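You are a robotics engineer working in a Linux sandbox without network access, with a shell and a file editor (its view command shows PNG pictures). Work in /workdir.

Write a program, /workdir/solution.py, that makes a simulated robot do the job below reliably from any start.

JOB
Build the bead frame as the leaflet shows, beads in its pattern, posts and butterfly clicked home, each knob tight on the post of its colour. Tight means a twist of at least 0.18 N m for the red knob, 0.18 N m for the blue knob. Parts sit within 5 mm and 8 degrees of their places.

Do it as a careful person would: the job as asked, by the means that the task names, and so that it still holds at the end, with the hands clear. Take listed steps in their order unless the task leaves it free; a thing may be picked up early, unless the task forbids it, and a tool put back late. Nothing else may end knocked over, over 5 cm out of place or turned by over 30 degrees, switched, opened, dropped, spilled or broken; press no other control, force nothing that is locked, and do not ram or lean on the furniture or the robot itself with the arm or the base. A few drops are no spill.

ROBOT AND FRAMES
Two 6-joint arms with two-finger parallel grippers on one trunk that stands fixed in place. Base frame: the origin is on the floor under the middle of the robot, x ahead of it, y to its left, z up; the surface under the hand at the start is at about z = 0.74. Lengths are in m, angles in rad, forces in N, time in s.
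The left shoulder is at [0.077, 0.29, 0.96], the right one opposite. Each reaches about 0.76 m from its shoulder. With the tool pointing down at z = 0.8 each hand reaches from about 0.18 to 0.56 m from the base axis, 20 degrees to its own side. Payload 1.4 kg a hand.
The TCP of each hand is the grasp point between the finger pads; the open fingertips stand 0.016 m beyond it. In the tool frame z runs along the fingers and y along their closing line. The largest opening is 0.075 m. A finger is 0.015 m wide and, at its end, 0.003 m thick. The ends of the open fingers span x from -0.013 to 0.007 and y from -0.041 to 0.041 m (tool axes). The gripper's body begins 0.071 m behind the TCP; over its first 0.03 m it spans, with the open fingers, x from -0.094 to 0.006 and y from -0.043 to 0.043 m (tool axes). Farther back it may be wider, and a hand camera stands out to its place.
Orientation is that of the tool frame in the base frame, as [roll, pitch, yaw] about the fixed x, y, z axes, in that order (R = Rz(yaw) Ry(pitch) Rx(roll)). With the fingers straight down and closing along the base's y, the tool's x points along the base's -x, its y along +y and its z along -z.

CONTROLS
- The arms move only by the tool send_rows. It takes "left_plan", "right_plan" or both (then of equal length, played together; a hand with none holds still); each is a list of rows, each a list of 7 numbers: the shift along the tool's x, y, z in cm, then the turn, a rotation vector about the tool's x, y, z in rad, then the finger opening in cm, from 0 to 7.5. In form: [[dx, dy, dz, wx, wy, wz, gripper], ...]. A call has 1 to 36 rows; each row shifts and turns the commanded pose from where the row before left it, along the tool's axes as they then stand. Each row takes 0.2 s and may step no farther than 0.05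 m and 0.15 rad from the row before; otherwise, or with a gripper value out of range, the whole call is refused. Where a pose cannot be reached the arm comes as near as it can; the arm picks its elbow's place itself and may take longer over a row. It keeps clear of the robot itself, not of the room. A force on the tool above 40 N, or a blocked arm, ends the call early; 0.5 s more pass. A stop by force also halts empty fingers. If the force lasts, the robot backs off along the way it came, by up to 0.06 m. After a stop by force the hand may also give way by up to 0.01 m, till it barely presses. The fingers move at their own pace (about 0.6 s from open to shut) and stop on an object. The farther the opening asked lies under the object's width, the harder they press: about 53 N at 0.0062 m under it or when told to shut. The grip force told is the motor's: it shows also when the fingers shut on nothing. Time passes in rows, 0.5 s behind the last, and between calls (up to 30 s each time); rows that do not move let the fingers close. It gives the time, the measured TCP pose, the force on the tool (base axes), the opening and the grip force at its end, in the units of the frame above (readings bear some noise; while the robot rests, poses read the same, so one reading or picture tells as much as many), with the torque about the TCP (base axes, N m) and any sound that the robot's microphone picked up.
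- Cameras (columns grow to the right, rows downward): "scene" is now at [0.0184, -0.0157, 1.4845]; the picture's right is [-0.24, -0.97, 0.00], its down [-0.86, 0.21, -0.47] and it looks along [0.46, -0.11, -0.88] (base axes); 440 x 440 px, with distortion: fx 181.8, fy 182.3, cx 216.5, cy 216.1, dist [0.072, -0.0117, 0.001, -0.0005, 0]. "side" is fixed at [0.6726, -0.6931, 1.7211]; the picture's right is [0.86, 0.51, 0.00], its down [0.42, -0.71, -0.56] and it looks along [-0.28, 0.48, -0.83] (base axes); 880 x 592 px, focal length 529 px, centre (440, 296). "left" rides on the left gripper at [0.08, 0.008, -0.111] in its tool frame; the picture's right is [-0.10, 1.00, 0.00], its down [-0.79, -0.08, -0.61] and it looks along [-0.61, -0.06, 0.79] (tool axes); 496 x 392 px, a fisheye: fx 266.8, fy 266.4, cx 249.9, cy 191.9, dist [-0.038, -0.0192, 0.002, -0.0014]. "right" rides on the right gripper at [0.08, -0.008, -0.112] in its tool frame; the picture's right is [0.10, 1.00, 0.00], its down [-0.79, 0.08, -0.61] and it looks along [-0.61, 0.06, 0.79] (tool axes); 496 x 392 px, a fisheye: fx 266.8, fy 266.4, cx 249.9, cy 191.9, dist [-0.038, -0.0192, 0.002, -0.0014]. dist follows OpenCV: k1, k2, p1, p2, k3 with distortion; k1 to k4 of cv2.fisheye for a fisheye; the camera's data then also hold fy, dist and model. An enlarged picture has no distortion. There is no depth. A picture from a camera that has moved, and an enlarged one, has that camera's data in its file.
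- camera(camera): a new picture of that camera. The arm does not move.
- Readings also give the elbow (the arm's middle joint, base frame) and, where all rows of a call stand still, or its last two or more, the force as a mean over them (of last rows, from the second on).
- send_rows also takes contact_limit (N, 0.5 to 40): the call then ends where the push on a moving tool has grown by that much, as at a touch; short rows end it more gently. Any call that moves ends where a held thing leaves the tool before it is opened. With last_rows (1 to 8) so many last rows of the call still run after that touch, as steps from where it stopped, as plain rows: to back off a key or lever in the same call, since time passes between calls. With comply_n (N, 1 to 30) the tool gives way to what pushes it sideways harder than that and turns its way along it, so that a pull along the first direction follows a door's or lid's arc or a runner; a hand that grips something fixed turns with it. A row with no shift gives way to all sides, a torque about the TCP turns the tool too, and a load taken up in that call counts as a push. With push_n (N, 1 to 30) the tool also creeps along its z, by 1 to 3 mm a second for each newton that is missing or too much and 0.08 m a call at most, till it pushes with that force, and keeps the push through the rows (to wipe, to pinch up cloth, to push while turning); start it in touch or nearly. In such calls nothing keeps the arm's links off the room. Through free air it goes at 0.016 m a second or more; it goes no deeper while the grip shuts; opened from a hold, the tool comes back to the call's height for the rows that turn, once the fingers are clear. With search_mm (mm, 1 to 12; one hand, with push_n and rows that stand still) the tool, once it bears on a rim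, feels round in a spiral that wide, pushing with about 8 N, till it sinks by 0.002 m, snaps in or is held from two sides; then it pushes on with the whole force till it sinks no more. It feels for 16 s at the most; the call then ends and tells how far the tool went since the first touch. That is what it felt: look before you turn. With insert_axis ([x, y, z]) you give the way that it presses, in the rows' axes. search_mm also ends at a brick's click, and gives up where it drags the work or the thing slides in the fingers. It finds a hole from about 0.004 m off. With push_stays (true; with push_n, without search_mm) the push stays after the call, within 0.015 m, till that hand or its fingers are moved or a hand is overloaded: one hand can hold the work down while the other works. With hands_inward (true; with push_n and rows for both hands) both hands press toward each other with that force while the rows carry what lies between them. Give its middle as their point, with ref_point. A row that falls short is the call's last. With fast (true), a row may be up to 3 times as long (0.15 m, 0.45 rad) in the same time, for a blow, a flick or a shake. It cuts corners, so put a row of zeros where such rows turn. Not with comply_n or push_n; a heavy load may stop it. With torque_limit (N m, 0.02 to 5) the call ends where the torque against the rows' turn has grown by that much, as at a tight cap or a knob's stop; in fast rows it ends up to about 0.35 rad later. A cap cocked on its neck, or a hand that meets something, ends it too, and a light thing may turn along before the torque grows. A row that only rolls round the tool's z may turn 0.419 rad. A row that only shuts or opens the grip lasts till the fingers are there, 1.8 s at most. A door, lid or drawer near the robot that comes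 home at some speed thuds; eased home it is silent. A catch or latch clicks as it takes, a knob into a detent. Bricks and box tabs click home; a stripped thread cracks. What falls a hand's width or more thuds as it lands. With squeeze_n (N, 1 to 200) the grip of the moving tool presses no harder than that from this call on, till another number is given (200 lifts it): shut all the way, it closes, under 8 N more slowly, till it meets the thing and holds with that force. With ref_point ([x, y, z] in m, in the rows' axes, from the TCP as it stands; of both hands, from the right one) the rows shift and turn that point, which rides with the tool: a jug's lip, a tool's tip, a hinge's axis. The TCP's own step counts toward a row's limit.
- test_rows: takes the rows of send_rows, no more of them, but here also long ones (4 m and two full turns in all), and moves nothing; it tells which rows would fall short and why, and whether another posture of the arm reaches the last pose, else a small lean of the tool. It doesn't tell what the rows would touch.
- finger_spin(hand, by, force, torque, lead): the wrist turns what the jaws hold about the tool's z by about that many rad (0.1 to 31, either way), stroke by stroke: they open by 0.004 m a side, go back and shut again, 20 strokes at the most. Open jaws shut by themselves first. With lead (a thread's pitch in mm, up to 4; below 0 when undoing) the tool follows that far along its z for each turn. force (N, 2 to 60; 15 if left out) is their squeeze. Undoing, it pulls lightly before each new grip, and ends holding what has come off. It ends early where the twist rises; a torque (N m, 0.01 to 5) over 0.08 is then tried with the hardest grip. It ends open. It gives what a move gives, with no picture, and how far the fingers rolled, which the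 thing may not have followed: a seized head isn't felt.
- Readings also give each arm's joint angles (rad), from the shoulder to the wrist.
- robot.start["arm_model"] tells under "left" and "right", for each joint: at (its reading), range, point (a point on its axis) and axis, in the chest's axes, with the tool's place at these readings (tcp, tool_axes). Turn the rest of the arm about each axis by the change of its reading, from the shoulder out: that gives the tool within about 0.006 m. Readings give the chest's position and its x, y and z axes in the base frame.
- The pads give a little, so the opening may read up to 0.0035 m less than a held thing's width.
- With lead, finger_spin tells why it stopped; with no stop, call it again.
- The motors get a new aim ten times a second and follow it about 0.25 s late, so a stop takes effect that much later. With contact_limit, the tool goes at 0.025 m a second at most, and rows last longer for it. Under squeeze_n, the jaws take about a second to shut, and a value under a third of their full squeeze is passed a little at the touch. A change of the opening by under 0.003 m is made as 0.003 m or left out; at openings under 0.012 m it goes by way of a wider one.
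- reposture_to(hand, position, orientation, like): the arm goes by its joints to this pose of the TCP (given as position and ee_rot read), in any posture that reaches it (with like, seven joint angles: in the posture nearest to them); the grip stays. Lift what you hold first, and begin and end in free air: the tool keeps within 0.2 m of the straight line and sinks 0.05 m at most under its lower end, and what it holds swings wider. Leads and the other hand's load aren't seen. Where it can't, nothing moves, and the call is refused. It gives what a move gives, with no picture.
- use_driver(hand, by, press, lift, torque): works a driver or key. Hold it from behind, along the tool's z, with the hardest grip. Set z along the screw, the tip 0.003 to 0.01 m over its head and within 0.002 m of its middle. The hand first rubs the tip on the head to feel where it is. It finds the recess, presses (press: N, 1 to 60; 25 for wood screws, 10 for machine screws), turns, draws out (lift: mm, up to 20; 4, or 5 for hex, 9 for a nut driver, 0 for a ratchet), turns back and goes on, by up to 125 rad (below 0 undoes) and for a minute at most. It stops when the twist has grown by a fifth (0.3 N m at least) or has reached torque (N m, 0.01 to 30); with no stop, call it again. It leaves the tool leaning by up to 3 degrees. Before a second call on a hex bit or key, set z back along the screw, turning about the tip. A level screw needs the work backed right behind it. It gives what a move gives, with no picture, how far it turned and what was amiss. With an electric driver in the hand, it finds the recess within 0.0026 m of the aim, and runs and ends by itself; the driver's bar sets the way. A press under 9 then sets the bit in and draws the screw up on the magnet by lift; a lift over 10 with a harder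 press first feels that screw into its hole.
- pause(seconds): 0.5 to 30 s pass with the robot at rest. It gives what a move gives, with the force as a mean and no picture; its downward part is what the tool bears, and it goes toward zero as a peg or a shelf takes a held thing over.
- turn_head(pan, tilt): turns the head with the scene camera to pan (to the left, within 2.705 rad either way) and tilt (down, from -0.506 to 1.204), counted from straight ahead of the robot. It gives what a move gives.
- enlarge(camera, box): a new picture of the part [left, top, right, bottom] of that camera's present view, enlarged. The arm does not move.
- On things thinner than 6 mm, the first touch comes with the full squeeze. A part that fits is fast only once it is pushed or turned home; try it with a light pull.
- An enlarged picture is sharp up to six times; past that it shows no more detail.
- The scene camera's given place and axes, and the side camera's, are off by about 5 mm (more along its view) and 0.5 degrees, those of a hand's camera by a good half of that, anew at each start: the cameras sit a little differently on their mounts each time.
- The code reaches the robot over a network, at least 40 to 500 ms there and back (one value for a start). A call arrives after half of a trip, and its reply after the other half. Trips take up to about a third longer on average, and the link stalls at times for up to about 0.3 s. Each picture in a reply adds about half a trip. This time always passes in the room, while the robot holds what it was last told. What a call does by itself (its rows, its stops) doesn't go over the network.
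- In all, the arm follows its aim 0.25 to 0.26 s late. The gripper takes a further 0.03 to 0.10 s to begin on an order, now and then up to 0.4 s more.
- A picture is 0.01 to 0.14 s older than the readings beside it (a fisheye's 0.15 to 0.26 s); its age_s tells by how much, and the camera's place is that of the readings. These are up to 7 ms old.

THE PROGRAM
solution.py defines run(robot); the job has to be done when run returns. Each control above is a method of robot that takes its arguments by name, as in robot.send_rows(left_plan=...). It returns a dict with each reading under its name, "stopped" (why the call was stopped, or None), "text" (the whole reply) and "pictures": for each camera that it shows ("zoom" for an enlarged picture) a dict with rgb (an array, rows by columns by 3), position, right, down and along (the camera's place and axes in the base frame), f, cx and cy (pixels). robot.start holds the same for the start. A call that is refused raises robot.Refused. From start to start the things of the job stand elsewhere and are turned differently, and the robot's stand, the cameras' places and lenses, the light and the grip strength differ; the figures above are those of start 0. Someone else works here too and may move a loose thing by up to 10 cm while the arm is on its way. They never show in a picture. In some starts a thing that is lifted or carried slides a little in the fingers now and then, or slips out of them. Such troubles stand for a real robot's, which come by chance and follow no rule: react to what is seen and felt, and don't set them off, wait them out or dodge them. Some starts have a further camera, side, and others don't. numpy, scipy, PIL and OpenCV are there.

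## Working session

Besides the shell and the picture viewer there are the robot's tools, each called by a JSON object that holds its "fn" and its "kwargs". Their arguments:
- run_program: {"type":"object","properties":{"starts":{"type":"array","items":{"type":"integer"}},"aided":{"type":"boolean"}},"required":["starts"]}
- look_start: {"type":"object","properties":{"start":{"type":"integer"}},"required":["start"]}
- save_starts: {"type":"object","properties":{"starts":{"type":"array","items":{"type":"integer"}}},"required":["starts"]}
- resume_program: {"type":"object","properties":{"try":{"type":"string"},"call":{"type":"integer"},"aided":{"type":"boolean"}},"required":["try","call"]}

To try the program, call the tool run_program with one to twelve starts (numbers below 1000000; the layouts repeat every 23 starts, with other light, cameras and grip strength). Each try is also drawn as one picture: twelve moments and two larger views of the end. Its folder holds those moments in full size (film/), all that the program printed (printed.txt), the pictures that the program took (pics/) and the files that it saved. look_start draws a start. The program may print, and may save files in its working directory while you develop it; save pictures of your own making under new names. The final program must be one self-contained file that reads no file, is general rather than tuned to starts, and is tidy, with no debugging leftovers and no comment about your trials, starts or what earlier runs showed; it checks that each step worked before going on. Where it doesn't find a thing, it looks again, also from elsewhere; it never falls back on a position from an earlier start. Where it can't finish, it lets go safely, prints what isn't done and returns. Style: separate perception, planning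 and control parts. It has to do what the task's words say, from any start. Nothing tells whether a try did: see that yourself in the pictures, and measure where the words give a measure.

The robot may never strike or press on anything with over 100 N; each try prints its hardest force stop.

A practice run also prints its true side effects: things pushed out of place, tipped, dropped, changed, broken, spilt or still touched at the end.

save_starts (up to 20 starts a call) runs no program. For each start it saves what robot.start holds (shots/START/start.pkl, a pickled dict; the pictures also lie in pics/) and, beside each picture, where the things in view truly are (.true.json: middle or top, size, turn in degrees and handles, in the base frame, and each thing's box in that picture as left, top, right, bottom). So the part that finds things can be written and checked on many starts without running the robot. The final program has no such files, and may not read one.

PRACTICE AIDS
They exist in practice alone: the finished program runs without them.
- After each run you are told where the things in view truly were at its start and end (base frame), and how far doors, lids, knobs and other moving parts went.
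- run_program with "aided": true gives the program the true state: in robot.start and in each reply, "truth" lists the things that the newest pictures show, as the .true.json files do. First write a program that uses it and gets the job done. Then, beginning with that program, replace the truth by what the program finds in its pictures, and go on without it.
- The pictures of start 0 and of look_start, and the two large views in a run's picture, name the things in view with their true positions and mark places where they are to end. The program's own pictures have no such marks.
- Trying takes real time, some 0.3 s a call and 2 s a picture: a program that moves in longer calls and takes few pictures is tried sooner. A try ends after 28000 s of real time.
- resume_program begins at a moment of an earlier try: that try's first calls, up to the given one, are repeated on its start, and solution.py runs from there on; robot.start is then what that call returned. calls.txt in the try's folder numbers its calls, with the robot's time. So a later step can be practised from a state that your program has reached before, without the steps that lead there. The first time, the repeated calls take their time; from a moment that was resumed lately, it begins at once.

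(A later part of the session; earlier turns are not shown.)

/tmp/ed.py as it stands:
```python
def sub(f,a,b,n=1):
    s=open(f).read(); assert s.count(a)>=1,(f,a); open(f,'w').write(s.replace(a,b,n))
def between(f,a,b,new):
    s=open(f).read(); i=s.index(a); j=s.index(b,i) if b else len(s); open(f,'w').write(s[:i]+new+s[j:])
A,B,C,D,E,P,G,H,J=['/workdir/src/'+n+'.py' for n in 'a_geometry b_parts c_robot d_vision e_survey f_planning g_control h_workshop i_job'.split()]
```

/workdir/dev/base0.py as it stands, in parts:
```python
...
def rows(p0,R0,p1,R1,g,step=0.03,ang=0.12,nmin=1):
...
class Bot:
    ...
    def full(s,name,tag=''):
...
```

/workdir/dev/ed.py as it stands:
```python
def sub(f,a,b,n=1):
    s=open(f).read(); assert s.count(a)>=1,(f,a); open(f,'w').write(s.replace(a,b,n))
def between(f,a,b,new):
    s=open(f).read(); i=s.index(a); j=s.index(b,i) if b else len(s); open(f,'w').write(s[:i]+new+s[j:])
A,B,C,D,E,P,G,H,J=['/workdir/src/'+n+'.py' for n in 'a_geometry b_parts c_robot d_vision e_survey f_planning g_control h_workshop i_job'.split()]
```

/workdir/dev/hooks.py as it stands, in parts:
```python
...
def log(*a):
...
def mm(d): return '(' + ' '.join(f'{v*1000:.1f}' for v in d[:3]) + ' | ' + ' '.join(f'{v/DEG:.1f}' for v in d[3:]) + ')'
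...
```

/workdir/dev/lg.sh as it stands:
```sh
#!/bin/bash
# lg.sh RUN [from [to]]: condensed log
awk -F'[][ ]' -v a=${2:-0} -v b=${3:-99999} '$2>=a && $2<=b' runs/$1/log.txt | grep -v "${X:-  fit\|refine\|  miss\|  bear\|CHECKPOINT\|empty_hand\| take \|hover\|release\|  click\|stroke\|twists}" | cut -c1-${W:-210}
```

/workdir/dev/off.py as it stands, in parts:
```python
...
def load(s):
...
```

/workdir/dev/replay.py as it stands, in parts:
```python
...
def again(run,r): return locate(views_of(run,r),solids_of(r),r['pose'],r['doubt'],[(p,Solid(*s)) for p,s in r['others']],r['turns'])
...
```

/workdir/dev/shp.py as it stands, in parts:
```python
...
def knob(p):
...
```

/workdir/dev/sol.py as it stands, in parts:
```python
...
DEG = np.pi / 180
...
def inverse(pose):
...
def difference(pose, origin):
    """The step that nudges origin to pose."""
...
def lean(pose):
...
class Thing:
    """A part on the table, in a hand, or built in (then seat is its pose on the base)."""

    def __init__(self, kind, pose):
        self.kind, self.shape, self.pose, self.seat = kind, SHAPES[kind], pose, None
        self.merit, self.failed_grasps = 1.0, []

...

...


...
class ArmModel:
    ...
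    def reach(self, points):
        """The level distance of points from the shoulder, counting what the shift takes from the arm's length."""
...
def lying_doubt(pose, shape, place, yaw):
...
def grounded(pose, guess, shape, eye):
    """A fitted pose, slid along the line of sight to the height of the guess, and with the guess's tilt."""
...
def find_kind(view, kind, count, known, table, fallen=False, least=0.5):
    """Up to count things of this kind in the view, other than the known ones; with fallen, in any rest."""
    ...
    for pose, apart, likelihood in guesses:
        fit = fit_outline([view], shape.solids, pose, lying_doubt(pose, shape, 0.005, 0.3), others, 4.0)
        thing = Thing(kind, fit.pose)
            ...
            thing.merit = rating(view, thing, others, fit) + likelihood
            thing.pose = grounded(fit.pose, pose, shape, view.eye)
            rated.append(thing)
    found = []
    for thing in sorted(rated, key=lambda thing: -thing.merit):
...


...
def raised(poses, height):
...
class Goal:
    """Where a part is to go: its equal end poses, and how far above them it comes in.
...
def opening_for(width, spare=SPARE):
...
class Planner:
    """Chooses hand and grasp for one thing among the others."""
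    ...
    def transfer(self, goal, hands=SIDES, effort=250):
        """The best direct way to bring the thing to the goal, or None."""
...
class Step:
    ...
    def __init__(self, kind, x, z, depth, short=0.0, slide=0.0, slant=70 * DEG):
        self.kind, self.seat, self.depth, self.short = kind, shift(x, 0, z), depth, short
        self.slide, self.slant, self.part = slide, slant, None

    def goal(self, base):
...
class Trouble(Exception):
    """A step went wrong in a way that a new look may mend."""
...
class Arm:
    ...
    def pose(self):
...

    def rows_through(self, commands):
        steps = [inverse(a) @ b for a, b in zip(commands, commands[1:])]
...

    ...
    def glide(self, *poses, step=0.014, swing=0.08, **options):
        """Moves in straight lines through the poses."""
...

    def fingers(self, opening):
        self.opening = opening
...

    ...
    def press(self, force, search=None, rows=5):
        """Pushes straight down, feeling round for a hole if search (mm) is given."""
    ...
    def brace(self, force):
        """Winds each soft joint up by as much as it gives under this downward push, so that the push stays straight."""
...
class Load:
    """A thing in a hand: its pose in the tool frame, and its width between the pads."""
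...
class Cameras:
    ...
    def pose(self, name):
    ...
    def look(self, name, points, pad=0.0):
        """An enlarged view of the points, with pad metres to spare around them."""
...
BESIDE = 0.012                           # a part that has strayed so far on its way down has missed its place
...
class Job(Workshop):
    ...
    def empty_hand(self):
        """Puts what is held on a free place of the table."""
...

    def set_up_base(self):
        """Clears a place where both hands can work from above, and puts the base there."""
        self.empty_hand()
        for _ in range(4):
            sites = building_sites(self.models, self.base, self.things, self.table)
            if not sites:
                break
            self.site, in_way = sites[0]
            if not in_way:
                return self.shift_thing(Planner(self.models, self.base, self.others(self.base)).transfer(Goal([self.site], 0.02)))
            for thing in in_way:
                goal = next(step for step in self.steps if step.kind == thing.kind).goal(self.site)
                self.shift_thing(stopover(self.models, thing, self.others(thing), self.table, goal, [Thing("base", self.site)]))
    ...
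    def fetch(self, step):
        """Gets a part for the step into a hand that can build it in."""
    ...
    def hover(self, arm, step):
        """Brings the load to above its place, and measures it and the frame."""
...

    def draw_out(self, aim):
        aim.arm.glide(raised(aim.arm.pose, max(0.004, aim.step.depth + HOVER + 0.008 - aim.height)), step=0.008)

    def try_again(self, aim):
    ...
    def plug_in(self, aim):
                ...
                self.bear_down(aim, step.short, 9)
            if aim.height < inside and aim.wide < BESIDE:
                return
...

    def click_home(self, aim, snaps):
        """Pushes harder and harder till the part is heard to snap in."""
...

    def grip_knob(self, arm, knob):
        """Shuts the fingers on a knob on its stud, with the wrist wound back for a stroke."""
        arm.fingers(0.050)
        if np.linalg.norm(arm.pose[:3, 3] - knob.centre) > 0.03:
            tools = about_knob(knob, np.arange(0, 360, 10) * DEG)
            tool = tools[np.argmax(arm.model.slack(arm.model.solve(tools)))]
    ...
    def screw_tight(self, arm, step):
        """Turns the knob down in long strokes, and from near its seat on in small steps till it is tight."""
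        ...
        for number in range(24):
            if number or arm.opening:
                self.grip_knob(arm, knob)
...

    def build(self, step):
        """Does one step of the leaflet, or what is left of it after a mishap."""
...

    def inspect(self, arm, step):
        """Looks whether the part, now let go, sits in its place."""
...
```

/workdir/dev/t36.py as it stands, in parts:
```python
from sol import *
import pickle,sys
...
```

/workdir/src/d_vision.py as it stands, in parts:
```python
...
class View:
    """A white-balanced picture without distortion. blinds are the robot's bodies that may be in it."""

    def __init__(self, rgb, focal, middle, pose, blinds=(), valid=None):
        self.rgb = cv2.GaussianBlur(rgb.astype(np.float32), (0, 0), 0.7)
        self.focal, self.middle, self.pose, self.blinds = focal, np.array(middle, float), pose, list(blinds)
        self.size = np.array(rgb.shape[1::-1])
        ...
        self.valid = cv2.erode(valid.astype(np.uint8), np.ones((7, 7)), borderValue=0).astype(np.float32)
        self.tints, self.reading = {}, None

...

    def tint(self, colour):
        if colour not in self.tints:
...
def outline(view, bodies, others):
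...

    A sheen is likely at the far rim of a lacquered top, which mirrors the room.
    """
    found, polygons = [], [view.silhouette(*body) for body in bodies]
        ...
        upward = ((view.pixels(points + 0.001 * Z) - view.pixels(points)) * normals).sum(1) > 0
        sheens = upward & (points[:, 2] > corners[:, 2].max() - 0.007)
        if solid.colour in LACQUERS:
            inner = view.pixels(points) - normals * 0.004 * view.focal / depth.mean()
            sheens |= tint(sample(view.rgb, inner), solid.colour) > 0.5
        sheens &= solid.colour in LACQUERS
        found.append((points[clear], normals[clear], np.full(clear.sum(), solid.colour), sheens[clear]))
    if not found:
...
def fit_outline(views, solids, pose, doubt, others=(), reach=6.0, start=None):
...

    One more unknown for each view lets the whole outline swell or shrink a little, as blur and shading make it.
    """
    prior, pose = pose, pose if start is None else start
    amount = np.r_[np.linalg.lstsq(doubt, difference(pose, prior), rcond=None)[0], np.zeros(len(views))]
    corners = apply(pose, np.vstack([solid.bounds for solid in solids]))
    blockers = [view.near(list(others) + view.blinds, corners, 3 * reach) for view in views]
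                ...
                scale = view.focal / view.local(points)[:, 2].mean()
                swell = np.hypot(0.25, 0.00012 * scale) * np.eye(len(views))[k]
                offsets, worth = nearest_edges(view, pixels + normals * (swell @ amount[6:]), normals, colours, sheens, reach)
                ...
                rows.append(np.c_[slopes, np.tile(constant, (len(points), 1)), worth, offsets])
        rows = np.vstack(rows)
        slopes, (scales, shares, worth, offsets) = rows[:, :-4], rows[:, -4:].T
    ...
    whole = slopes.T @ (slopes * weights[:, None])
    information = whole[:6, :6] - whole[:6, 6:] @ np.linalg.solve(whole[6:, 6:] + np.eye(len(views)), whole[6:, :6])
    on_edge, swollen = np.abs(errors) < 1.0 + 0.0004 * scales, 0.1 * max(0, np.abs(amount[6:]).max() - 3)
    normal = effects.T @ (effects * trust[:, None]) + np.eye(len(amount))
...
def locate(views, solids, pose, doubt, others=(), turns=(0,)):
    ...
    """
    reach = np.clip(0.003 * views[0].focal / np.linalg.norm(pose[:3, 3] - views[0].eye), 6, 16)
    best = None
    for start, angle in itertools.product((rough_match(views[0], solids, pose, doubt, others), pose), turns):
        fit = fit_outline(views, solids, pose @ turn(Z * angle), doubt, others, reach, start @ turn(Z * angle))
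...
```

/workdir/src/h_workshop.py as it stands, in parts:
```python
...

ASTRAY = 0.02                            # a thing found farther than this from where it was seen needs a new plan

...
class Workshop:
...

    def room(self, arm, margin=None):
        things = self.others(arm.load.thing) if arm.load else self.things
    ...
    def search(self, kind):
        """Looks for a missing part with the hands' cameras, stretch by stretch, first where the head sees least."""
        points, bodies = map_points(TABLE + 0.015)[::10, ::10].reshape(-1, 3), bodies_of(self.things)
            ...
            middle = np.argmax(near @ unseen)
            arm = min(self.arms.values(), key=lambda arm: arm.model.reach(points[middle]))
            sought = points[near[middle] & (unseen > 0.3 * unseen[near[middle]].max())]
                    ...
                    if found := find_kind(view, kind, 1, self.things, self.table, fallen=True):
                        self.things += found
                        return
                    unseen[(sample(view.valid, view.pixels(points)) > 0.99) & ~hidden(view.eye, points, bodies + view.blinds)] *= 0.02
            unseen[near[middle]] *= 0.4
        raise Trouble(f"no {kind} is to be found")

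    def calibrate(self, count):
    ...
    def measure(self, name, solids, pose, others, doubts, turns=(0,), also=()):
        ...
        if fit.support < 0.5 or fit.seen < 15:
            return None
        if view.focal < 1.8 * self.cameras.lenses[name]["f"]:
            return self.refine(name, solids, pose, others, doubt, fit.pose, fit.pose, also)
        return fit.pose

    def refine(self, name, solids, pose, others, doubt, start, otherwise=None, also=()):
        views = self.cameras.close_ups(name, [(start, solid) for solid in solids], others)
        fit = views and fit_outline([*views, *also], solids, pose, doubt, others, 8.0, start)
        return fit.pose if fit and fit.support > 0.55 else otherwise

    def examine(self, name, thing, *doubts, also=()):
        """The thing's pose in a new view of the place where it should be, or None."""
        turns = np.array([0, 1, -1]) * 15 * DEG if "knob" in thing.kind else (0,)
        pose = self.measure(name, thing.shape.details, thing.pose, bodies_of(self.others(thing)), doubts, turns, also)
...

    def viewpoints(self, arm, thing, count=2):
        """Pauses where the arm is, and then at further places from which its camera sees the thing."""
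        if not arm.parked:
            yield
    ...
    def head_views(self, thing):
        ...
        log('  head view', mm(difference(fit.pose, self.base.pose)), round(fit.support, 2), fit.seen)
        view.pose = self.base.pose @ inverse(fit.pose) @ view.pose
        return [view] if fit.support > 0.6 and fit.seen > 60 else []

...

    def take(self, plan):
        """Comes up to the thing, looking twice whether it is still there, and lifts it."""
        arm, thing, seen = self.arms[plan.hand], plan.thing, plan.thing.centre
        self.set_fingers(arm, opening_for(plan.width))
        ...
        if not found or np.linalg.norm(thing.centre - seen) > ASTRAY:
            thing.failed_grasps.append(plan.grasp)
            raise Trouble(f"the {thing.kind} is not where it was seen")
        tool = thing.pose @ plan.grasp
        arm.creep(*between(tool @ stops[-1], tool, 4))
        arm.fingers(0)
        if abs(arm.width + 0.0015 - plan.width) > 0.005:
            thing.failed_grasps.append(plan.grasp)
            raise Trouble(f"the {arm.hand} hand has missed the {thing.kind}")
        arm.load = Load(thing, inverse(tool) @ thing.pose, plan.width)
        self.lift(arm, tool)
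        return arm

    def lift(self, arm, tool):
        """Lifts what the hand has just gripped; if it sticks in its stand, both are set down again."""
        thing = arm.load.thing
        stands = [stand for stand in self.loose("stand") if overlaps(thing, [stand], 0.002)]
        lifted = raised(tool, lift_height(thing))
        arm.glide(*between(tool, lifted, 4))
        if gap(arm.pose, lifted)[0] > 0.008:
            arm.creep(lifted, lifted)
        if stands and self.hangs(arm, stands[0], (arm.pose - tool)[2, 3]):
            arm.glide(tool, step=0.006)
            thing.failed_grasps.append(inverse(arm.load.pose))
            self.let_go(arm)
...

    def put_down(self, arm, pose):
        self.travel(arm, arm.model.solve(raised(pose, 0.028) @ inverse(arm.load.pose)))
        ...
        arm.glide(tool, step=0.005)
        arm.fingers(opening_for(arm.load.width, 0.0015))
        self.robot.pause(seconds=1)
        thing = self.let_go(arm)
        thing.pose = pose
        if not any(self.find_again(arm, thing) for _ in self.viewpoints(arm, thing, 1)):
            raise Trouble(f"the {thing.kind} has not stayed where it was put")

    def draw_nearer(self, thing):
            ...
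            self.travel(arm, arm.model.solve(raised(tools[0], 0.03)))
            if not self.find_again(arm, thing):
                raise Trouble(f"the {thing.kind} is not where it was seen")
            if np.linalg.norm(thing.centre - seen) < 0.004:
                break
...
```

```bash
cd /workdir; X=CHECKP W=200 dev/lg.sh 040_start130 315 345 | grep -v "fit base"; X=CHECKP W=200 dev/lg.sh 040_start130 378 402 | grep -v "fit base"; echo; X=CHECKP W=230 dev/lg.sh 040_start132 872 925 | grep -v "fit base";  X=CHECKP W=230 dev/lg.sh 040_start132 1030 1055 | grep -v "fit base"
```

```text
[319 491s]   refine base 1 (-0.1 0.2 0.4 | 0.2 0.2 -0.1) sup 1.00 mer 1.00 n 207 z 0.7406
[320 491s]   fit rod 1 (0.3 1.0 -0.3 | -0.1 -0.2 -0.1) sup 0.97 mer 0.97 n 63
[320 491s] RESULT rod (0.0 1.1 -0.3 | 0.0 0.0 0.0)
[320 491s] BUILD 1 rod
[320 491s] empty_hand
[320 491s]   plan left rod [0.575 0.307 0.827] slant 25 cost 0.4 to [0.351 0.005 0.762]
[320 491s] take left
[323 499s]   fit rod 1 (-0.8 0.6 -0.4 | 0.0 0.0 0.0) sup 0.00 mer 0.00 n 113
[323 499s]   fit rod 1 (-6.3 -20.0 -2.1 | -1.1 -1.5 -1.0) sup 0.99 mer 0.99 n 84
[323 499s] PRINT Trouble: the rod is not where it was seen.
[323 499s] recover
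[324 500s] look_again
[333 505s]   gone [] new [] missing [] base [0.3503 0.0055] 90.2
[333 505s] BUILD 1 rod
[333 505s] empty_hand
[333 505s]   plan left rod [0.562 0.3   0.825] slant 20 cost 0.2 to [0.35  0.006 0.761]
[333 505s] take left
[337 518s]   fit rod 1 (-0.9 1.8 1.5 | 1.3 1.2 1.7) sup 0.99 mer 0.99 n 95
[340 519s]   fit rod 1 (-0.1 -2.2 0.2 | 0.1 0.1 -0.7) sup 0.98 mer 0.98 n 94
[379 556s]   refine base 2 (-0.2 -0.7 -0.2 | 0.3 0.2 -0.0) sup 1.00 mer 1.00 n 353 z 0.7401
[380 556s]   fit rod 1 (0.1 1.3 -0.4 | -0.0 -0.0 -0.1) sup 1.00 mer 1.00 n 64
[380 556s] RESULT rod (0.0 1.3 -0.4 | 0.0 0.0 0.0)
[380 556s] BUILD 2 rod
[380 556s] empty_hand
[380 556s]   plan left rod [0.582 0.374 0.827] slant 25 cost 0.4 to [0.35  0.069 0.761]
[380 556s] take left
[384 563s]   fit rod 1 (-0.9 0.4 -0.4 | 0.0 0.0 0.0) sup 0.00 mer 0.00 n 116
[384 563s]   fit rod 1 (-8.9 -18.1 -0.8 | -1.2 -2.6 3.5) sup 1.00 mer 1.00 n 88
[384 563s] PRINT Trouble: the rod is not where it was seen.
[384 563s] recover
[385 564s] look_again
[394 569s]   gone [] new [] missing [] base [0.3503 0.0057] 90.2
[394 569s] BUILD 2 rod
[394 569s] empty_hand
[394 569s]   plan left rod [0.568 0.365 0.826] slant 21 cost 0.3 to [0.35  0.07  0.761]
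[394 569s] take left
[398 580s]   fit rod 1 (-0.3 3.0 1.3 | 1.9 1.4 6.9) sup 0.99 mer 0.99 n 99
[401 582s]   fit rod 1 (0.4 -2.1 0.1 | 0.1 0.1 0.7) sup 1.00 mer 1.00 n 98

[872 1247s]   fit red post 1 (-2.5 -1.0 -0.9 | -0.4 0.0 -1.8) sup 0.99 mer 0.91 n 70
[874 1249s]   fit red post 1 (0.6 1.0 -0.7 | 0.0 -0.1 -1.7) sup 1.00 mer 1.00 n 66
[884 1257s]   fit stand 1 (4.2 5.6 -0.3 | 0.5 -0.5 -1.1) sup 0.23 mer 0.23 n 153
[884 1257s]   fit stand 1 (-6.7 8.3 -11.1 | 5.0 -1.8 -4.2) sup 0.70 mer 0.71 n 177
[887 1264s] PRINT Trouble: the red post sticks in its stand.
[887 1264s] recover
[888 1265s] look_again
[897 1269s]   gone [] new [] missing [] base [ 0.333  -0.0411] -91.6
[897 1269s] BUILD 12 red post
[897 1269s] empty_hand
[897 1269s]   plan right red post [ 0.534 -0.408  0.845] slant 30 cost 1.0 to [0.337 0.094 0.762]
[897 1269s] take right
[901 1283s]   fit red post 1 (2.5 -0.9 -0.0 | 0.1 0.1 0.4) sup 0.33 mer 0.32 n 54
[901 1283s]   fit red post 1 (2.4 -0.7 -0.0 | 0.1 0.2 1.2) sup 0.33 mer 0.33 n 54
[901 1283s] PRINT Trouble: the red post is not where it was seen.
[901 1283s] recover
[902 1284s] look_again
[911 1292s]   gone [] new [] missing [] base [ 0.3331 -0.0411] -91.6
[911 1292s] BUILD 12 red post
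[911 1292s] empty_hand
[911 1292s]   plan right red post [ 0.534 -0.408  0.845] slant 45 cost 1.2 to [0.337 0.094 0.762]
[911 1292s] take right
[914 1302s]   fit red post 1 (2.6 -3.5 -2.0 | 0.3 -0.0 -2.7) sup 0.99 mer 0.99 n 86
[915 1302s]   refine red post 1 (-1.7 0.7 -1.1 | -0.2 0.0 0.2) sup 0.99 mer 0.99 n 161 z 0.7478
[918 1304s]   fit red post 1 (0.4 -1.5 0.0 | 0.3 0.0 2.6) sup 0.97 mer 0.89 n 73
[919 1304s]   refine red post 1 (1.1 -0.8 -1.4 | -0.3 -0.0 -3.8) sup 1.00 mer 1.00 n 165 z 0.7464
[1032 1425s]   refine base 2 (-0.0 0.0 -0.1 | 0.1 0.0 0.1) sup 0.91 mer 0.88 n 315 z 0.7394
[1033 1425s]   fit blue post 1 (1.5 -0.1 -0.0 | -0.2 -0.0 -0.4) sup 1.00 mer 1.00 n 16
[1033 1425s] RESULT blue post (1.4 0.2 -0.0 | 0.0 0.0 0.0)
[1033 1425s] BUILD 14 rail
[1033 1425s] empty_hand
[1033 1425s]   plan right rail [ 0.347 -0.508  0.754] slant 20 cost 0.7 to [ 0.333 -0.042  0.91 ]
[1033 1425s] take right
[1037 1433s]   fit rail 1 (-8.7 8.7 -1.5 | 0.5 0.1 -0.1) sup 0.85 mer 0.80 n 259
[1037 1433s]   fit rail 1 (-11.6 16.9 1.2 | -0.1 0.0 -0.1) sup 1.00 mer 0.99 n 259
[1039 1433s]   refine rail 2 (-0.0 -0.1 -0.3 | -0.1 0.1 -0.0) sup 0.99 mer 0.99 n 382 z 0.7409
[1039 1433s] PRINT Trouble: the rail is not where it was seen.
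[1039 1433s] recover
[1040 1435s] look_again
[1049 1438s]   gone [] new [] missing [] base [ 0.3323 -0.0407] -91.9
[1049 1438s] BUILD 14 rail
[1049 1438s] empty_hand
[1049 1438s]   plan right rail [ 0.337 -0.487  0.755] slant 20 cost 2.7 to [ 0.332 -0.041  0.911]
[1049 1438s] take right
[1052 1448s]   fit rail 1 (-2.1 -2.6 0.5 | 0.1 0.0 0.0) sup 0.99 mer 0.99 n 263
[1054 1448s]   refine rail 2 (0.5 -0.0 0.2 | -0.1 -0.1 -0.0) sup 0.98 mer 0.98 n 381 z 0.7413
```

```bash
cd /workdir/dev && R=../runs/040_start; PYTHONPATH=.:$PYTHONPATH python3 mont.py 3 400 ${R}132/f0884_stand.jpg ${R}132/f0901_redpost.jpg ${R}124/f0907_bluepost.jpg; sed -n '/^\[87[5-9]\]/p;/^\[88[0-7]\]/p' ${R}132/trace.txt | cut -c1-200
```

```text
[875] right at [ 0.5304 -0.4089  0.9181] read-cmd (-0.4 1.4 2.9 | 0.3 -0.2 0.6) trim (0.2 -1.1 -1.7 | -0.2 0.0 -0.5) F [-0.5, 1.0, 2.3] M [0.05, 0.04, 0.04] w 0.0443  
[876] right at [ 0.5344 -0.4111  0.9071] read-cmd (-0.2 1.5 3.7 | 0.1 -0.2 0.3) trim (0.3 -1.3 -2.4 | -0.3 0.1 -0.5) F [1.8, -0.1, 2.7] M [0.07, 0.1, 0.06] w 0.0443  
[877] right at [ 0.538  -0.413   0.8956] read-cmd (-0.1 1.9 4.2 | 0.0 -0.3 0.1) trim (0.2 -1.4 -3.2 | -0.2 0.2 -0.4) F [-0.3, 0.5, 2.0] M [0.06, 0.07, 0.02] w 0.0443  
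[878] right at [ 0.5416 -0.416   0.8833] read-cmd (-0.0 1.3 3.8 | -0.1 -0.3 -0.2) trim (0.1 -1.7 -3.8 | -0.1 0.3 -0.2) F [0.4, 0.8, 1.7] M [0.02, 0.12, -0.02] w 0.0443  
[879] right at [ 0.5425 -0.416   0.8829] read-cmd (0.9 1.3 3.4 | -0.1 -0.3 -0.3) trim (0.1 -1.4 -3.8 | 0.0 0.3 0.0) F [-8.0, 2.1, 0.4] M [-0.01, -0.04, 0.02] w 0.0254  
[880] right at [ 0.5412 -0.4132  0.9135] read-cmd (-0.2 3.6 -4.1 | 1.1 0.3 0.1) trim (0.1 -1.4 -3.8 | 0.0 0.3 0.0) F [-8.3, 1.5, -7.4] M [0.17, -0.23, 0.01] w 0.0254  
[881] right at [ 0.5417 -0.4135  0.9147] read-cmd (0.3 3.3 -2.9 | 1.0 0.1 0.0) trim (0.1 -1.4 -3.8 | 0.0 0.3 0.0) F [-2.8, 0.7, -5.8] M [0.2, -0.17, 0.02] w 0.0254  
[882] right at [ 0.5412 -0.4126  0.9208] read-cmd (0.0 5.3 -2.8 | 1.8 0.2 0.2) trim (-0.2 -2.6 2.2 | -0.9 0.1 -0.0) F [13.3, -2.8, -3.1] M [0.32, -0.11, 0.07] w 0.0254  
[885] right at [ 0.541  -0.4136  0.8877] read-cmd (-0.4 6.2 1.8 | 1.8 0.3 -0.0) trim (-0.1 -4.2 2.6 | -1.7 -0.1 -0.2) F [-4.0, 0.1, -0.8] M [0.18, -0.03, 0.08] w 0.0254  
[886] right at [ 0.5419 -0.4127  0.8886] read-cmd (0.5 7.1 2.7 | 1.6 0.3 0.0) trim (-0.1 -4.2 2.6 | -1.7 -0.1 -0.2) F [-6.6, 0.8, -0.7] M [0.01, -0.02, -0.01] w 0.0364  
[887] right at [ 0.5213 -0.4041  0.9586] read-cmd (1.0 -0.0 0.1 | 0.4 -0.2 0.5) trim (-0.1 -4.2 2.6 | -1.7 -0.1 -0.2) F [0.6, -0.5, -2.1] M [0.04, -0.05, 0.07] w 0.0364  
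```

View /tmp/m1.png

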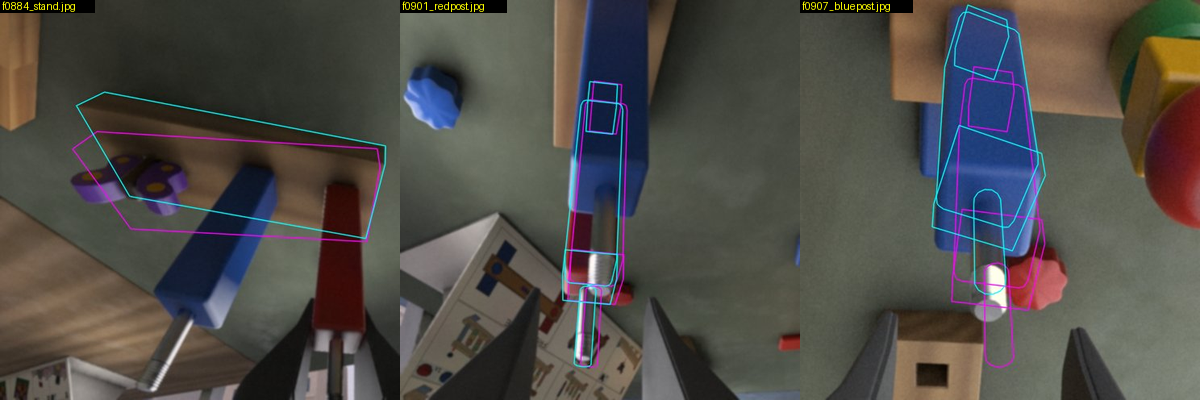

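```bash
cd /workdir/dev && cp -r ../src /tmp/src_040 && python3 - <<'E'
from ed import *
# --- vision
sub(D,'''    A sheen is likely at the far rim of a lacquered top, which mirrors the room.
''','''    Lacquer mirrors the room where it is seen aslant. Such a sheen is likely at the far rim of a top, and may lie at any
    rim that has the colour a little farther in.
''')
sub(D,'''        sheens = upward & (points[:, 2] > corners[:, 2].max() - 0.007)
        if solid.colour in LACQUERS:
            inner = view.pixels(points) - normals * 0.004 * view.focal / depth.mean()
            sheens |= tint(sample(view.rgb, inner), solid.colour) > 0.5
        sheens &= solid.colour in LACQUERS
''','''        sheens = np.zeros(len(points), bool)
        if solid.colour in LACQUERS:
            inner = sample(view.rgb, view.pixels(points) - normals * 0.004 * view.focal / depth.mean())
            sheens = upward & (points[:, 2] > corners[:, 2].max() - 0.007) | (tint(inner, solid.colour) > 0.5)
''')
sub(D,'''    """A white-balanced picture without distortion. blinds are the robot's bodies that may be in it."""
''','''    """A white-balanced picture without distortion.

    blinds are the robot's bodies that may be in it. play is how far it may be shifted against other cameras' views.
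    """
''')
sub(D,"self.tints, self.reading = {}, None","self.tints, self.reading, self.play = {}, None, 0.0")
sub(D,'''    One more unknown for each view lets the whole outline swell or shrink a little, as blur and shading make it.
''','''    Further unknowns for each view let the whole outline swell or shrink a little, as blur and shading make it, and shift
    within the view's play.
''')
sub(D,"np.zeros(len(views))]\n    corners","np.zeros(3 * len(views))]\n    corners")
between(D,"                swell = np.hypot(0.25","        rows = np.vstack(rows)",'''                own = np.c_[np.full(len(points), np.hypot(0.25, 0.00012 * scale)), normals * view.play * scale]
                own = np.kron(np.eye(len(views))[k], own)
                offsets, worth = nearest_edges(view, pixels + normals * (own @ amount[6:, None]), normals, colours, sheens, reach)
                slopes = np.einsum("ni,nij->nj", normals, view.slopes(points, pose[:3, 3]))
                share = min(1, 20 / max(worth @ np.isfinite(offsets), 1))
                rows.append(np.c_[slopes, own, np.tile((scale, share), (len(points), 1)), worth, offsets])
''')
sub(D,"whole[6:, 6:] + np.eye(len(views))","whole[6:, 6:] + np.eye(3 * len(views))")
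sub(D,"np.abs(amount[6:]).max() - 3","np.abs(amount[6::3]).max() - 3")
sub(D,'''    reach = np.clip(0.003 * views[0].focal / np.linalg.norm(pose[:3, 3] - views[0].eye), 6, 16)
    best = None
''','''    reach, best = max(6, views[0].reach(pose)), None
''')
sub(D,'''    def tint(self, colour):''','''    def reach(self, pose):
        """How many pixels from a guessed outline to look for its edges."""
        return np.clip(0.003 * self.focal / np.linalg.norm(pose[:3, 3] - self.eye), 4, 16)

    def tint(self, colour):''')
sub(E,"lying_doubt(pose, shape, 0.005, 0.3), others, 4.0)","lying_doubt(pose, shape, 0.005, 0.3), others, view.reach(pose))")
sub(E,'''            thing.pose = grounded(fit.pose, pose, shape, view.eye)
            rated.append(thing)''','''            thing.pose = grounded(fit.pose, pose, shape, view.eye)
            thing.sure = not fallen or shape.radius > 0.05
            rated.append(thing)''')
sub(B,'''    """A part on the table, in a hand, or built in (then seat is its pose on the base)."""
''','''    """A part on the table, in a hand, or built in (then seat is its pose on the base).

    It is not sure while only a look from afar has told on which side it lies.
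    """
''')
sub(B,"self.merit, self.failed_grasps = 1.0, []","self.merit, self.sure, self.failed_grasps = 1.0, True, []")
# --- control
sub(G,'''    def fingers(self, opening):''','''    def relax(self):
        """Takes the load off whatever the hand bears on."""
        self.trim = np.zeros(6)
        self.glide(self.pose)

    def fingers(self, opening):''')
# --- workshop
sub(H,"ASTRAY = 0.02 ","ASTRAY = 0.025")
sub(H,"view.pose = self.base.pose @ inverse(fit.pose) @ view.pose\n","view.pose, view.play = self.base.pose @ inverse(fit.pose) @ view.pose, 0.001\n")
sub(H,'''        """Looks for a missing part with the hands' cameras, stretch by stretch, first where the head sees least."""''',
      '''        """A further part of this kind, or None. The hands' cameras look for it, first where the head sees least."""''')
sub(H,'''                        self.things += found
                        return
''','''                        return found[0]
''')
sub(H,'''        raise Trouble(f"no {kind} is to be found")
''','''        return None

    def make_sure(self, thing):
        """Looks from near by how a thing lies; false if it is not to be seen there."""
        arm = self.nearest_arm(thing.centre)
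        for _ in self.viewpoints(arm, thing, 2, here=False):
            view = self.cameras.look(arm.hand, corners_of(thing), 0.03)
            for found in find_kind(view, thing.kind, 1, self.others(thing), self.table, fallen=True):
                log('  made sure', thing.kind, round(lean(thing.pose) / DEG), round(lean(found.pose) / DEG), round(found.merit, 2), mm(np.r_[found.centre - thing.centre, 0, 0, 0]))
                thing.pose, thing.sure = found.pose, True
                return True
        return False
''')
sub(H,"arm = min(self.arms.values(), key=lambda arm: arm.model.reach(points[middle]))","arm = self.nearest_arm(points[middle])")
sub(H,'''    def room(self, arm, margin=None):''','''    def nearest_arm(self, point):
        return min(self.arms.values(), key=lambda arm: arm.model.reach(point))

    def room(self, arm, margin=None):''')
sub(H,'''    def viewpoints(self, arm, thing, count=2):
        """Pauses where the arm is, and then at further places from which its camera sees the thing."""
        if not arm.parked:''','''    def viewpoints(self, arm, thing, count, here=True):
        """Pauses here where the arm is, and then at further places from which its camera sees the thing."""
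        if here and not arm.parked:''')
sub(H,'''    def take(self, plan):
        """Comes up to the thing, looking twice whether it is still there, and lifts it."""
''','''    def grip(self, plan):
        """Comes up to the thing, looking twice whether it is still there, and shuts the fingers on it."""
''')
sub(H,'''            thing.failed_grasps.append(plan.grasp)
            raise Trouble(f"the {thing.kind} is not where it was seen")
        tool = thing.pose @ plan.grasp''','''            thing.failed_grasps.append(plan.grasp)
            thing.sure = found or thing.shape.radius > 0.05
            raise Trouble(f"the {thing.kind} is not where it was seen")
        tool = thing.pose @ plan.grasp''')
between(H,"        arm.load = Load(thing, inverse(tool) @ thing.pose, plan.width)","        stands = [stand",'''        return arm

    def take(self, plan):
        """Grips the thing and lifts it; if it sticks in its stand, both are set down again."""
        arm, thing = self.grip(plan), plan.thing
        tool = thing.pose @ plan.grasp
        arm.load = Load(thing, inverse(plan.grasp), plan.width)
''')
between(H,"            thing.failed_grasps.append(inverse(arm.load.pose))","    def put_down",'''            thing.failed_grasps.append(plan.grasp)
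            self.let_go(arm)
            raise Trouble(f"the {thing.kind} sticks in its stand")
        return arm

    def let_go(self, arm):
        """Opens the fingers a little and backs away."""
        arm.load = None
        arm.fingers(opening_for(arm.width, 0.0055))
        self.back_away(arm, 0.03)

''')
sub(H,'''        arm.fingers(opening_for(arm.load.width, 0.0015))
        self.robot.pause(seconds=1)
        thing = self.let_go(arm)
        thing.pose = pose
        if not any(self.find_again(arm, thing) for _ in self.viewpoints(arm, thing, 1)):
''','''        thing = arm.load.thing
        arm.fingers(opening_for(arm.load.width, 0.0015))
        self.robot.pause(seconds=1)
        self.let_go(arm)
        thing.pose = pose
        if not any(self.find_again(arm, thing) for _ in self.viewpoints(arm, thing, 1)):
            thing.sure = thing.shape.radius > 0.05
''')
sub(H,'''            if not self.find_again(arm, thing):
                raise Trouble(f"the {thing.kind} is not where it was seen")''','''            if not self.find_again(arm, thing):
                thing.sure = False
                raise Trouble(f"the {thing.kind} is not where it was seen")''')
# --- planning
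sub(P,'''        self.slide, self.slant, self.part = slide, slant, None
''','''        self.slide, self.slant, self.clicks = slide, slant, kind.endswith(("post", "butterfly"))
        self.part, self.clicked, self.setbacks = None, False, 0
''')
# --- job
sub(J,'''    def set_up_base(self):
        """Clears a place where both hands can work from above, and puts the base there."""
        self.empty_hand()
''','''    def clear_up_doubts(self):
        for thing in [thing for thing in self.things if not thing.sure and thing.seat is None]:
            if not self.make_sure(thing):
                self.things.remove(thing)

    def set_up_base(self):
        """Clears a place where both hands can work from above, and puts the base there."""
        self.empty_hand()
''')
sub(J,'''        for _ in range(4):
            sites = building_sites''','''        for _ in range(4):
            self.clear_up_doubts()
            sites = building_sites''')
sub(J,'''        self.empty_hand()
        if not self.loose(step.kind):
            self.look_again()
        if not self.loose(step.kind):
            self.search(step.kind)
''','''        self.empty_hand()
        self.clear_up_doubts()
        if not self.loose(step.kind):
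            self.look_again()
            self.clear_up_doubts()
        if not self.loose(step.kind):
            if not (found := self.search(step.kind)):
                raise Trouble(f"no {step.kind} is to be found")
            self.things.append(found)
''')
sub(J,'''    def draw_out(self, aim):
''','''    def draw_out(self, aim):
        aim.arm.relax()
''')
sub(J,"            if aim.height < inside and aim.wide < BESIDE:","            if aim.height < (step.depth - 0.009 if \"post\" in step.kind else inside) and aim.wide < BESIDE:")
between(J,"    def click_home(self, aim, snaps):","    def grip_knob",'''    def click_home(self, arm):
        """Pushes harder and harder till the part is heard to snap in; false if it is not, or if it gives way sideways."""
        start, snaps = arm.pose, arm.snaps
        for force in (9, 13, 17, 21, 25, 30):
            if arm.snaps > snaps or np.linalg.norm(difference(arm.pose, start)[:2]) > 0.008:
                break
            arm.brace(force - 3)
            arm.press(force)
            log('  click', force, mm(difference(arm.pose, start)))
        arm.brace(0)
        arm.press(1)
        return arm.snaps > snaps

    def set_in(self, step):
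        """Fetches a part and puts it in its place; a knob is left on the start of its thread, still in the fingers."""
        arm = self.fetch(step)
        aim, snaps = self.hover(arm, step), arm.snaps
        try:
            (self.thread_on if step.slide else self.plug_in)(aim)
        except Trouble:
            arm.load.failures += 1
            if arm.width > arm.load.width - 0.008:
                self.draw_out(aim)
            raise
        down, step.part, arm.load = aim.height < 0.006, arm.load.thing, None
        step.part.seat = raised(aim.seat, step.short * step.kind.endswith("knob"))
        self.set_base(self.base.pose)
        if step.clicks:
            step.clicked = arm.snaps > snaps or down and self.click_home(arm)
            if not step.clicked:
                arm.relax()
        if not step.kind.endswith("knob"):
            self.let_go(arm)
        return arm

    def press_home(self, step):
        """Takes hold afresh of a part that stands in its hole, and pushes it in."""
        part = step.part
        plan = Planner(self.models, part, self.others(part)).transfer(Goal([part.pose], 0.0, slant=step.slant))
        if plan is None:
            raise Trouble(f"there is no way to get hold of the {part.kind}")
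        arm = self.grip(plan)
        step.clicked = self.click_home(arm)
        self.let_go(arm)
        if not step.clicked:
            part.failed_grasps.append(plan.grasp)
            raise Trouble(f"the {part.kind} has not clicked home")
        return arm

''')
between(J,"    def build(self, step):","    def inspect",'''    def reclaim(self, step):
        """After a mishap with a part that was let go in its place: it counts as loose again if it turns up elsewhere."""
        step.setbacks += 1
        strays = find_kind(self.view_from_above(), step.kind, 1, self.things, self.table, fallen=True)
        found = next((thing for thing in strays if self.make_sure(thing)), None) or step.setbacks == 2 and self.search(step.kind)
        if found:
            self.things = self.others(step.part) + [found]
            step.part, step.clicked, step.setbacks = None, False, 0

    def build(self, step):
        """Does one step of the leaflet, or what is left of it after a mishap."""
        if step.part:
            self.reclaim(step)
        elif step is self.steps[0] and stray(self.base.shape, self.base.pose, self.site) > 0.03:
            self.set_up_base()
        arm = self.nearest_arm(step.part.centre) if step.part else self.set_in(step)
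        if step.kind.endswith("knob"):
            self.screw_tight(arm, step)
        if step.clicks and not step.clicked:
            arm = self.press_home(step)
        self.inspect(arm, step)

''')
E
cd .. && ./build.sh -n && grep -n "def take" -A22 src/h_workshop.py; cat dev/sv.py | head -30; sed -n 1,200p dev/mock.py | grep -n "def \|class " | head -50
```

```text
355:    def take(self, plan):
356-        """Grips the thing and lifts it; if it sticks in its stand, both are set down again."""
357-        arm, thing = self.grip(plan), plan.thing
358-        tool = thing.pose @ plan.grasp
359-        arm.load = Load(thing, inverse(plan.grasp), plan.width)
360-        stands = [stand for stand in self.loose("stand") if overlaps(thing, [stand], 0.002)]
361-        lifted = raised(tool, lift_height(thing))
362-        arm.glide(*between(tool, lifted, 4))
363-        if gap(arm.pose, lifted)[0] > 0.008:
364-            arm.creep(lifted, lifted)
365-        if stands and self.hangs(arm, stands[0], (arm.pose - tool)[2, 3]):
366-            arm.glide(tool, step=0.006)
367-            thing.failed_grasps.append(plan.grasp)
368-            self.let_go(arm)
369-            raise Trouble(f"the {thing.kind} sticks in its stand")
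370-        return arm
371-
372-    def let_go(self, arm):
373-        """Opens the fingers a little and backs away."""
374-        arm.load = None
375-        arm.fingers(opening_for(arm.width, 0.0055))
376-        self.back_away(arm, 0.03)
377-
"""survey regression: sv.py [starts]; caches top views in /tmp/tops"""
from ck import *
from scenes import scene
os.makedirs('/tmp/tops',exist_ok=True)
def cache():
    for d in sorted(glob.glob('/workdir/runs/0[3-9]*_start*')+glob.glob('/workdir/runs/009_start*')+glob.glob('/workdir/runs/011_start*')):
        run=os.path.basename(d);s=int(run.split('start')[1]);f=f'/tmp/tops/{s}.pkl'
        if os.path.exists(f) or '029'<run<'035': continue
        if run<'012': top=top_view(load(s)[0])
        else:
            L=[l.split() for l in open(d+'/calls.txt')][:60];th=[int(l[0]) for l in L if l[-1]=='turn_head']
            if not th: continue
            try: top=top_view([rawpic(run,th[-1]+2+i) for i in range(8)])
            except Exception as e: print(run,e);continue
        pickle.dump((top.rgb.astype(np.float16),top.focal,top.middle,top.pose,top.valid.astype(np.uint8)),open(f,'wb'))
def gettop(s):
    rgb,f,m,p,valid=pickle.load(open(f'/tmp/tops/{s}.pkl','rb'));v=View(np.zeros((8,8,3)),f,m,p);v.rgb=rgb.astype(np.float32);v.valid=valid.astype(np.float32);v.size=np.array(rgb.shape[1::-1]);return v
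if __name__=='__main__':
    if sys.argv[1:]==['c']: cache();sys.exit()
    S=sorted(int(os.path.basename(f)[:-4]) for f in glob.glob('/tmp/tops/*.pkl'))
    S=S[0::2] if sys.argv[1:]==['a'] else S[1::2] if sys.argv[1:]==['b'] else [int(a) for a in sys.argv[1:]] or S
    for s in S:
        top=gettop(s);T,_=scene(s%23);table=find_table(top);t0=time.time()
        K=find_kit(top,[t for t in T if t.kind=='leaflet'],table);o=[]
        for t in T:
            if t.kind=='leaflet': continue
            m=min((k for k in K if k.kind==t.kind),key=lambda k:np.linalg.norm(k.centre-t.centre),default=None)
            e=m and np.linalg.norm(m.centre-t.centre)
            if m is None or e>.04: o.append(f'{t.kind} MISSING')
            elif e>.02 or abs(m.centre[2]-t.centre[2])>.004: o.append(f'{t.kind} off {e*1000:.0f} dz {(m.centre[2]-t.centre[2])*1000:.0f}')
8:class R:
10:    class Refused(Exception): pass
11:def say(*a):
14:def send(s,commands,**o):
19:def seen(w,name,solids,pose,others):
26:def measure(w,name,solids,pose,others,*a,**k):
34:def desc(p):
37:def take(w,p): w.arms[p.hand].next_width=p.width-.0015;OUT.append(desc(p));return _take(w,p)
40:def put(w,a,p): OUT.append(f'~({p[0,3]:.2f},{p[1,3]:.2f})');return _put(w,a,p)
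43:def dn(w,t):
47:def bear(w,aim,height,force=5): aim.arm.glide(aim.tool(max(height,aim.step.short)))
49:def screw(w,arm,step):
55:def go(w,arm,j):
59:def drop(w,kind,rng):
66:def mock(s):
73:    def survey():
82:        def build(step):
```

```bash
cd /workdir/dev && python3 - <<'E'
from ed import *
sub(E,"thing.sure = not fallen or shape.radius > 0.05","thing.sure = not fallen")
sub(H,"thing.sure = found or thing.shape.radius > 0.05","thing.sure = found")
sub(H,"            thing.sure = thing.shape.radius > 0.05\n","            thing.sure = False\n")
between(J,"    def clear_up_doubts","    def set_up_base",'''    def clear_up_doubts(self):
        """From afar a small part looks much the same on any side, so a hand's camera has the last word."""
        for thing in [thing for thing in self.things if not thing.sure and thing.seat is None and thing.shape.radius < 0.05]:
            if not self.make_sure(thing):
                self.things.remove(thing)

''')
sub(J,'''        if np.linalg.norm(arm.pose[:3, 3] - knob.centre) > 0.03:
            tools = about_knob''','''        if not arm.at(knob):
            tools = about_knob''')
sub(J,"if number or arm.opening:","if number or not arm.at(knob):")
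sub(G,'''    def rows_through(''','''    def at(self, thing):
        return np.linalg.norm(self.pose[:3, 3] - thing.centre) < 0.03

    def rows_through(''')
E
cd .. && ./build.sh -n; cd dev; (OMP_NUM_THREADS=1 PYTHONPATH=.:$PYTHONPATH nohup python3 sv.py a > /tmp/sva.txt 2>&1 &) ; cat mock.py
```

```text
"""kinematic mock of the whole job: mock.py [-e SEED] [-j JITTER] [-v] layouts"""
from scenes import *
import sol,argparse,traceback,builtins
ap=argparse.ArgumentParser();ap.add_argument('-e',type=int,default=0);ap.add_argument('-j',type=float,default=0);ap.add_argument('-v',action='store_true')
ap.add_argument('-d',default='');ap.add_argument('-4',dest='j4',type=float);ap.add_argument('L',nargs='*',type=int);A=ap.parse_args()
PAT=[['ball','cube','drum'],['drum','ball','cube'],['cube','drum','ball']]
START=pickle.load(open('/workdir/shots/0/start.pkl','rb'));OUT=[];sol.log=lambda *a:None;sol.mm=lambda d:'';sol.traceback=traceback
class R:
    start=START
    class Refused(Exception): pass
def say(*a):
    s=' '.join(map(str,a));OUT.append('!'+s.replace('Trouble: ',''))
sol.print=say
def send(s,commands,**o):
    s.command=s.reading=commands[-1];s.width=s.opening if s.opening else getattr(s,'next_width',0)
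    if s.load: s.load.thing.pose=s.pose@s.load.pose
    return {'stopped':None,s.hand+'_moment':[0,0,1]}
Arm.send=send
def seen(w,name,solids,pose,others):
    if name=='scene': return 99
    c=w.cameras;cam=c.pose(name);P=apply(pose,np.vstack([s.bounds for s in solids]));ray=unit(unit(P-cam[:3,3]).mean(0))
    half=np.clip(np.arccos((unit(P-cam[:3,3])@ray).min())*.8+.014/np.linalg.norm(P.mean(0)-cam[:3,3]),42/267,196/267)
    x=unit(np.cross(cam[:3,1],ray));ax=np.c_[x,np.cross(ray,x),ray]
    v=View(np.zeros((496,496,3)),248/np.tan(half),(248,248),frame(cam[:3,3],ax),c.blinds(name));o=outline(v,[(pose,s) for s in solids],others+v.blinds)[0]
    return int((unit(o-cam[:3,3])@cam[:3,2]>np.cos(60*DEG)).sum()/1.5) if len(o) else 0
def measure(w,name,solids,pose,others,*a,**k):
    n=seen(w,name,solids,pose,others)
    k=next((k for k,s in SHAPES.items() if solids[0] is s.solids[0]),'?')
    if n<10 and sys._getframe(2).f_code.co_name!='aim_at_rod': OUT.append(f'(blind {k} {sys._getframe(2).f_code.co_name})')
    return pose if n>=10 else None
Workshop.measure=measure;Workshop.refine=lambda w,name,solids,pose,*a,**k:pose
Workshop.hangs=lambda *a:False;R.pause=lambda **k:None;Workshop.head_views=lambda w,t:[1];Workshop.calibrate=lambda w,n:None
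Workshop.look_again=lambda w:[w.park(a) for a in w.arms.values()]
def desc(p):
    t0=p.thing.pose@p.grasp;return f"{p.thing.kind.split()[-1][:4]}:{p.hand[0].upper()}{np.degrees(np.arccos(-t0[2,2])):.0f}"
_take=Workshop.take
def take(w,p): w.arms[p.hand].next_width=p.width-.0015;OUT.append(desc(p));return _take(w,p)
Workshop.take=take
_put=Workshop.put_down
def put(w,a,p): OUT.append(f'~({p[0,3]:.2f},{p[1,3]:.2f})');return _put(w,a,p)
Workshop.put_down=put
_dn=Workshop.draw_nearer
def dn(w,t):
    for a in w.arms.values(): a.next_width=0
    OUT.append(f'DRAG {t.kind} r{reaches(w.models,t.centre).min():.3f}');return _dn(w,t)
Workshop.draw_nearer=dn
def bear(w,aim,height,force=5): aim.arm.glide(aim.tool(max(height,aim.step.short)))
Job.bear_down=bear;Job.click_home=lambda *a:None
def screw(w,arm,step):
    for _ in range(2): w.grip_knob(arm,step.part);T=stroke(arm.model,step.part,arm.pose,-1);arm.glide(*T[::2])
    if len(T)<40: OUT.append(f'!short stroke {len(T)}')
    arm.fingers(.05);w.back_away(arm,.03);step.part.seat=step.seat;w.set_base(w.base.pose)
Job.screw_tight=screw
_go=Workshop.go
def go(w,arm,j):
    t=time.time();_go(w,arm,j)
    if time.time()-t>5: OUT.append(f'(slow path {time.time()-t:.0f})')
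Workshop.go=go
def drop(w,kind,rng):
    """lays a loose part of this kind down somewhere near its way"""
    t=w.loose(kind)[0];fl=Floor(w.others(t),w.table)
    for _ in range(500):
        u=rng.uniform();p=flat(*(u*t.centre[:2]+(1-u)*w.base.pose[:2,3]+rng.normal(size=2)*.04),rng.uniform(0,7))@t.shape.rests[rng.integers(len(t.shape.rests)>1,len(t.shape.rests))]
        r,e=fl.room(t.shape,p[None])
        if r.min()>.006 and e[0]>0: t.pose=p;OUT.append(f'DROP {kind} {t.centre[:2].round(2)}');return
def mock(s):
    OUT.clear();rng=np.random.default_rng([s,A.e]);w=Job(R);t0=time.time()
    for h,a in w.arms.items():
        e=ArmModel.EXPECTED.copy()
        if A.e: e[:6]=np.clip(rng.normal(size=6),-2,2)*np.array([.3,.3,.4,2.6,1.5,1.8])*DEG
        if A.j4 is not None: e[3]=A.j4*DEG
        a.model.set_errors(e);a.reading=a.command=a.model.reading(PARKED.copy())
    def survey():
        w.things,w.table=scene(s);w.pattern=PAT;w.base=w.loose('base')[0]
        if A.j:
            d=frame(np.r_[rng.normal(size=2)*A.j*(0.5,1),0])
            for t in w.things: t.pose=d@t.pose
            w.table=w.table+d[:2,3]
    w.survey=survey
    if A.d:
        _b=w.build;todo=A.d.split(',')
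        def build(step):
            k=next((k for k in todo if step.kind.endswith(k)),None)
            if k and len(w.loose(step.kind))==1: todo.remove(k);drop(w,step.kind,rng)
            try: _b(step)
            except Trouble: raise
        w.build=build
    ok='OK'
    try: w.do()
    except Trouble: ok='FAILED at '+(w.steps[w.done].kind if w.steps else '')
    if A.v: print(' '.join(OUT))
    odd=[o for o in OUT if o[0] in '!(D'];odd=[f'{o} x{odd.count(o)}' if odd.count(o)>1 else o for o in dict.fromkeys(odd)]
    print(s,ok,[round(m.shift[0]*1000) for m in w.models.values()],f"site({w.base.pose[0,3]:.2f},{w.base.pose[1,3]:.2f},{heading(w.base.pose)/DEG:.0f})",'moves',sum(o[0]=='~' for o in OUT),odd,f'{time.time()-t0:.0f}s',flush=True)
    return w
if __name__=='__main__':
    for s in A.L or range(23): mock(s)
```

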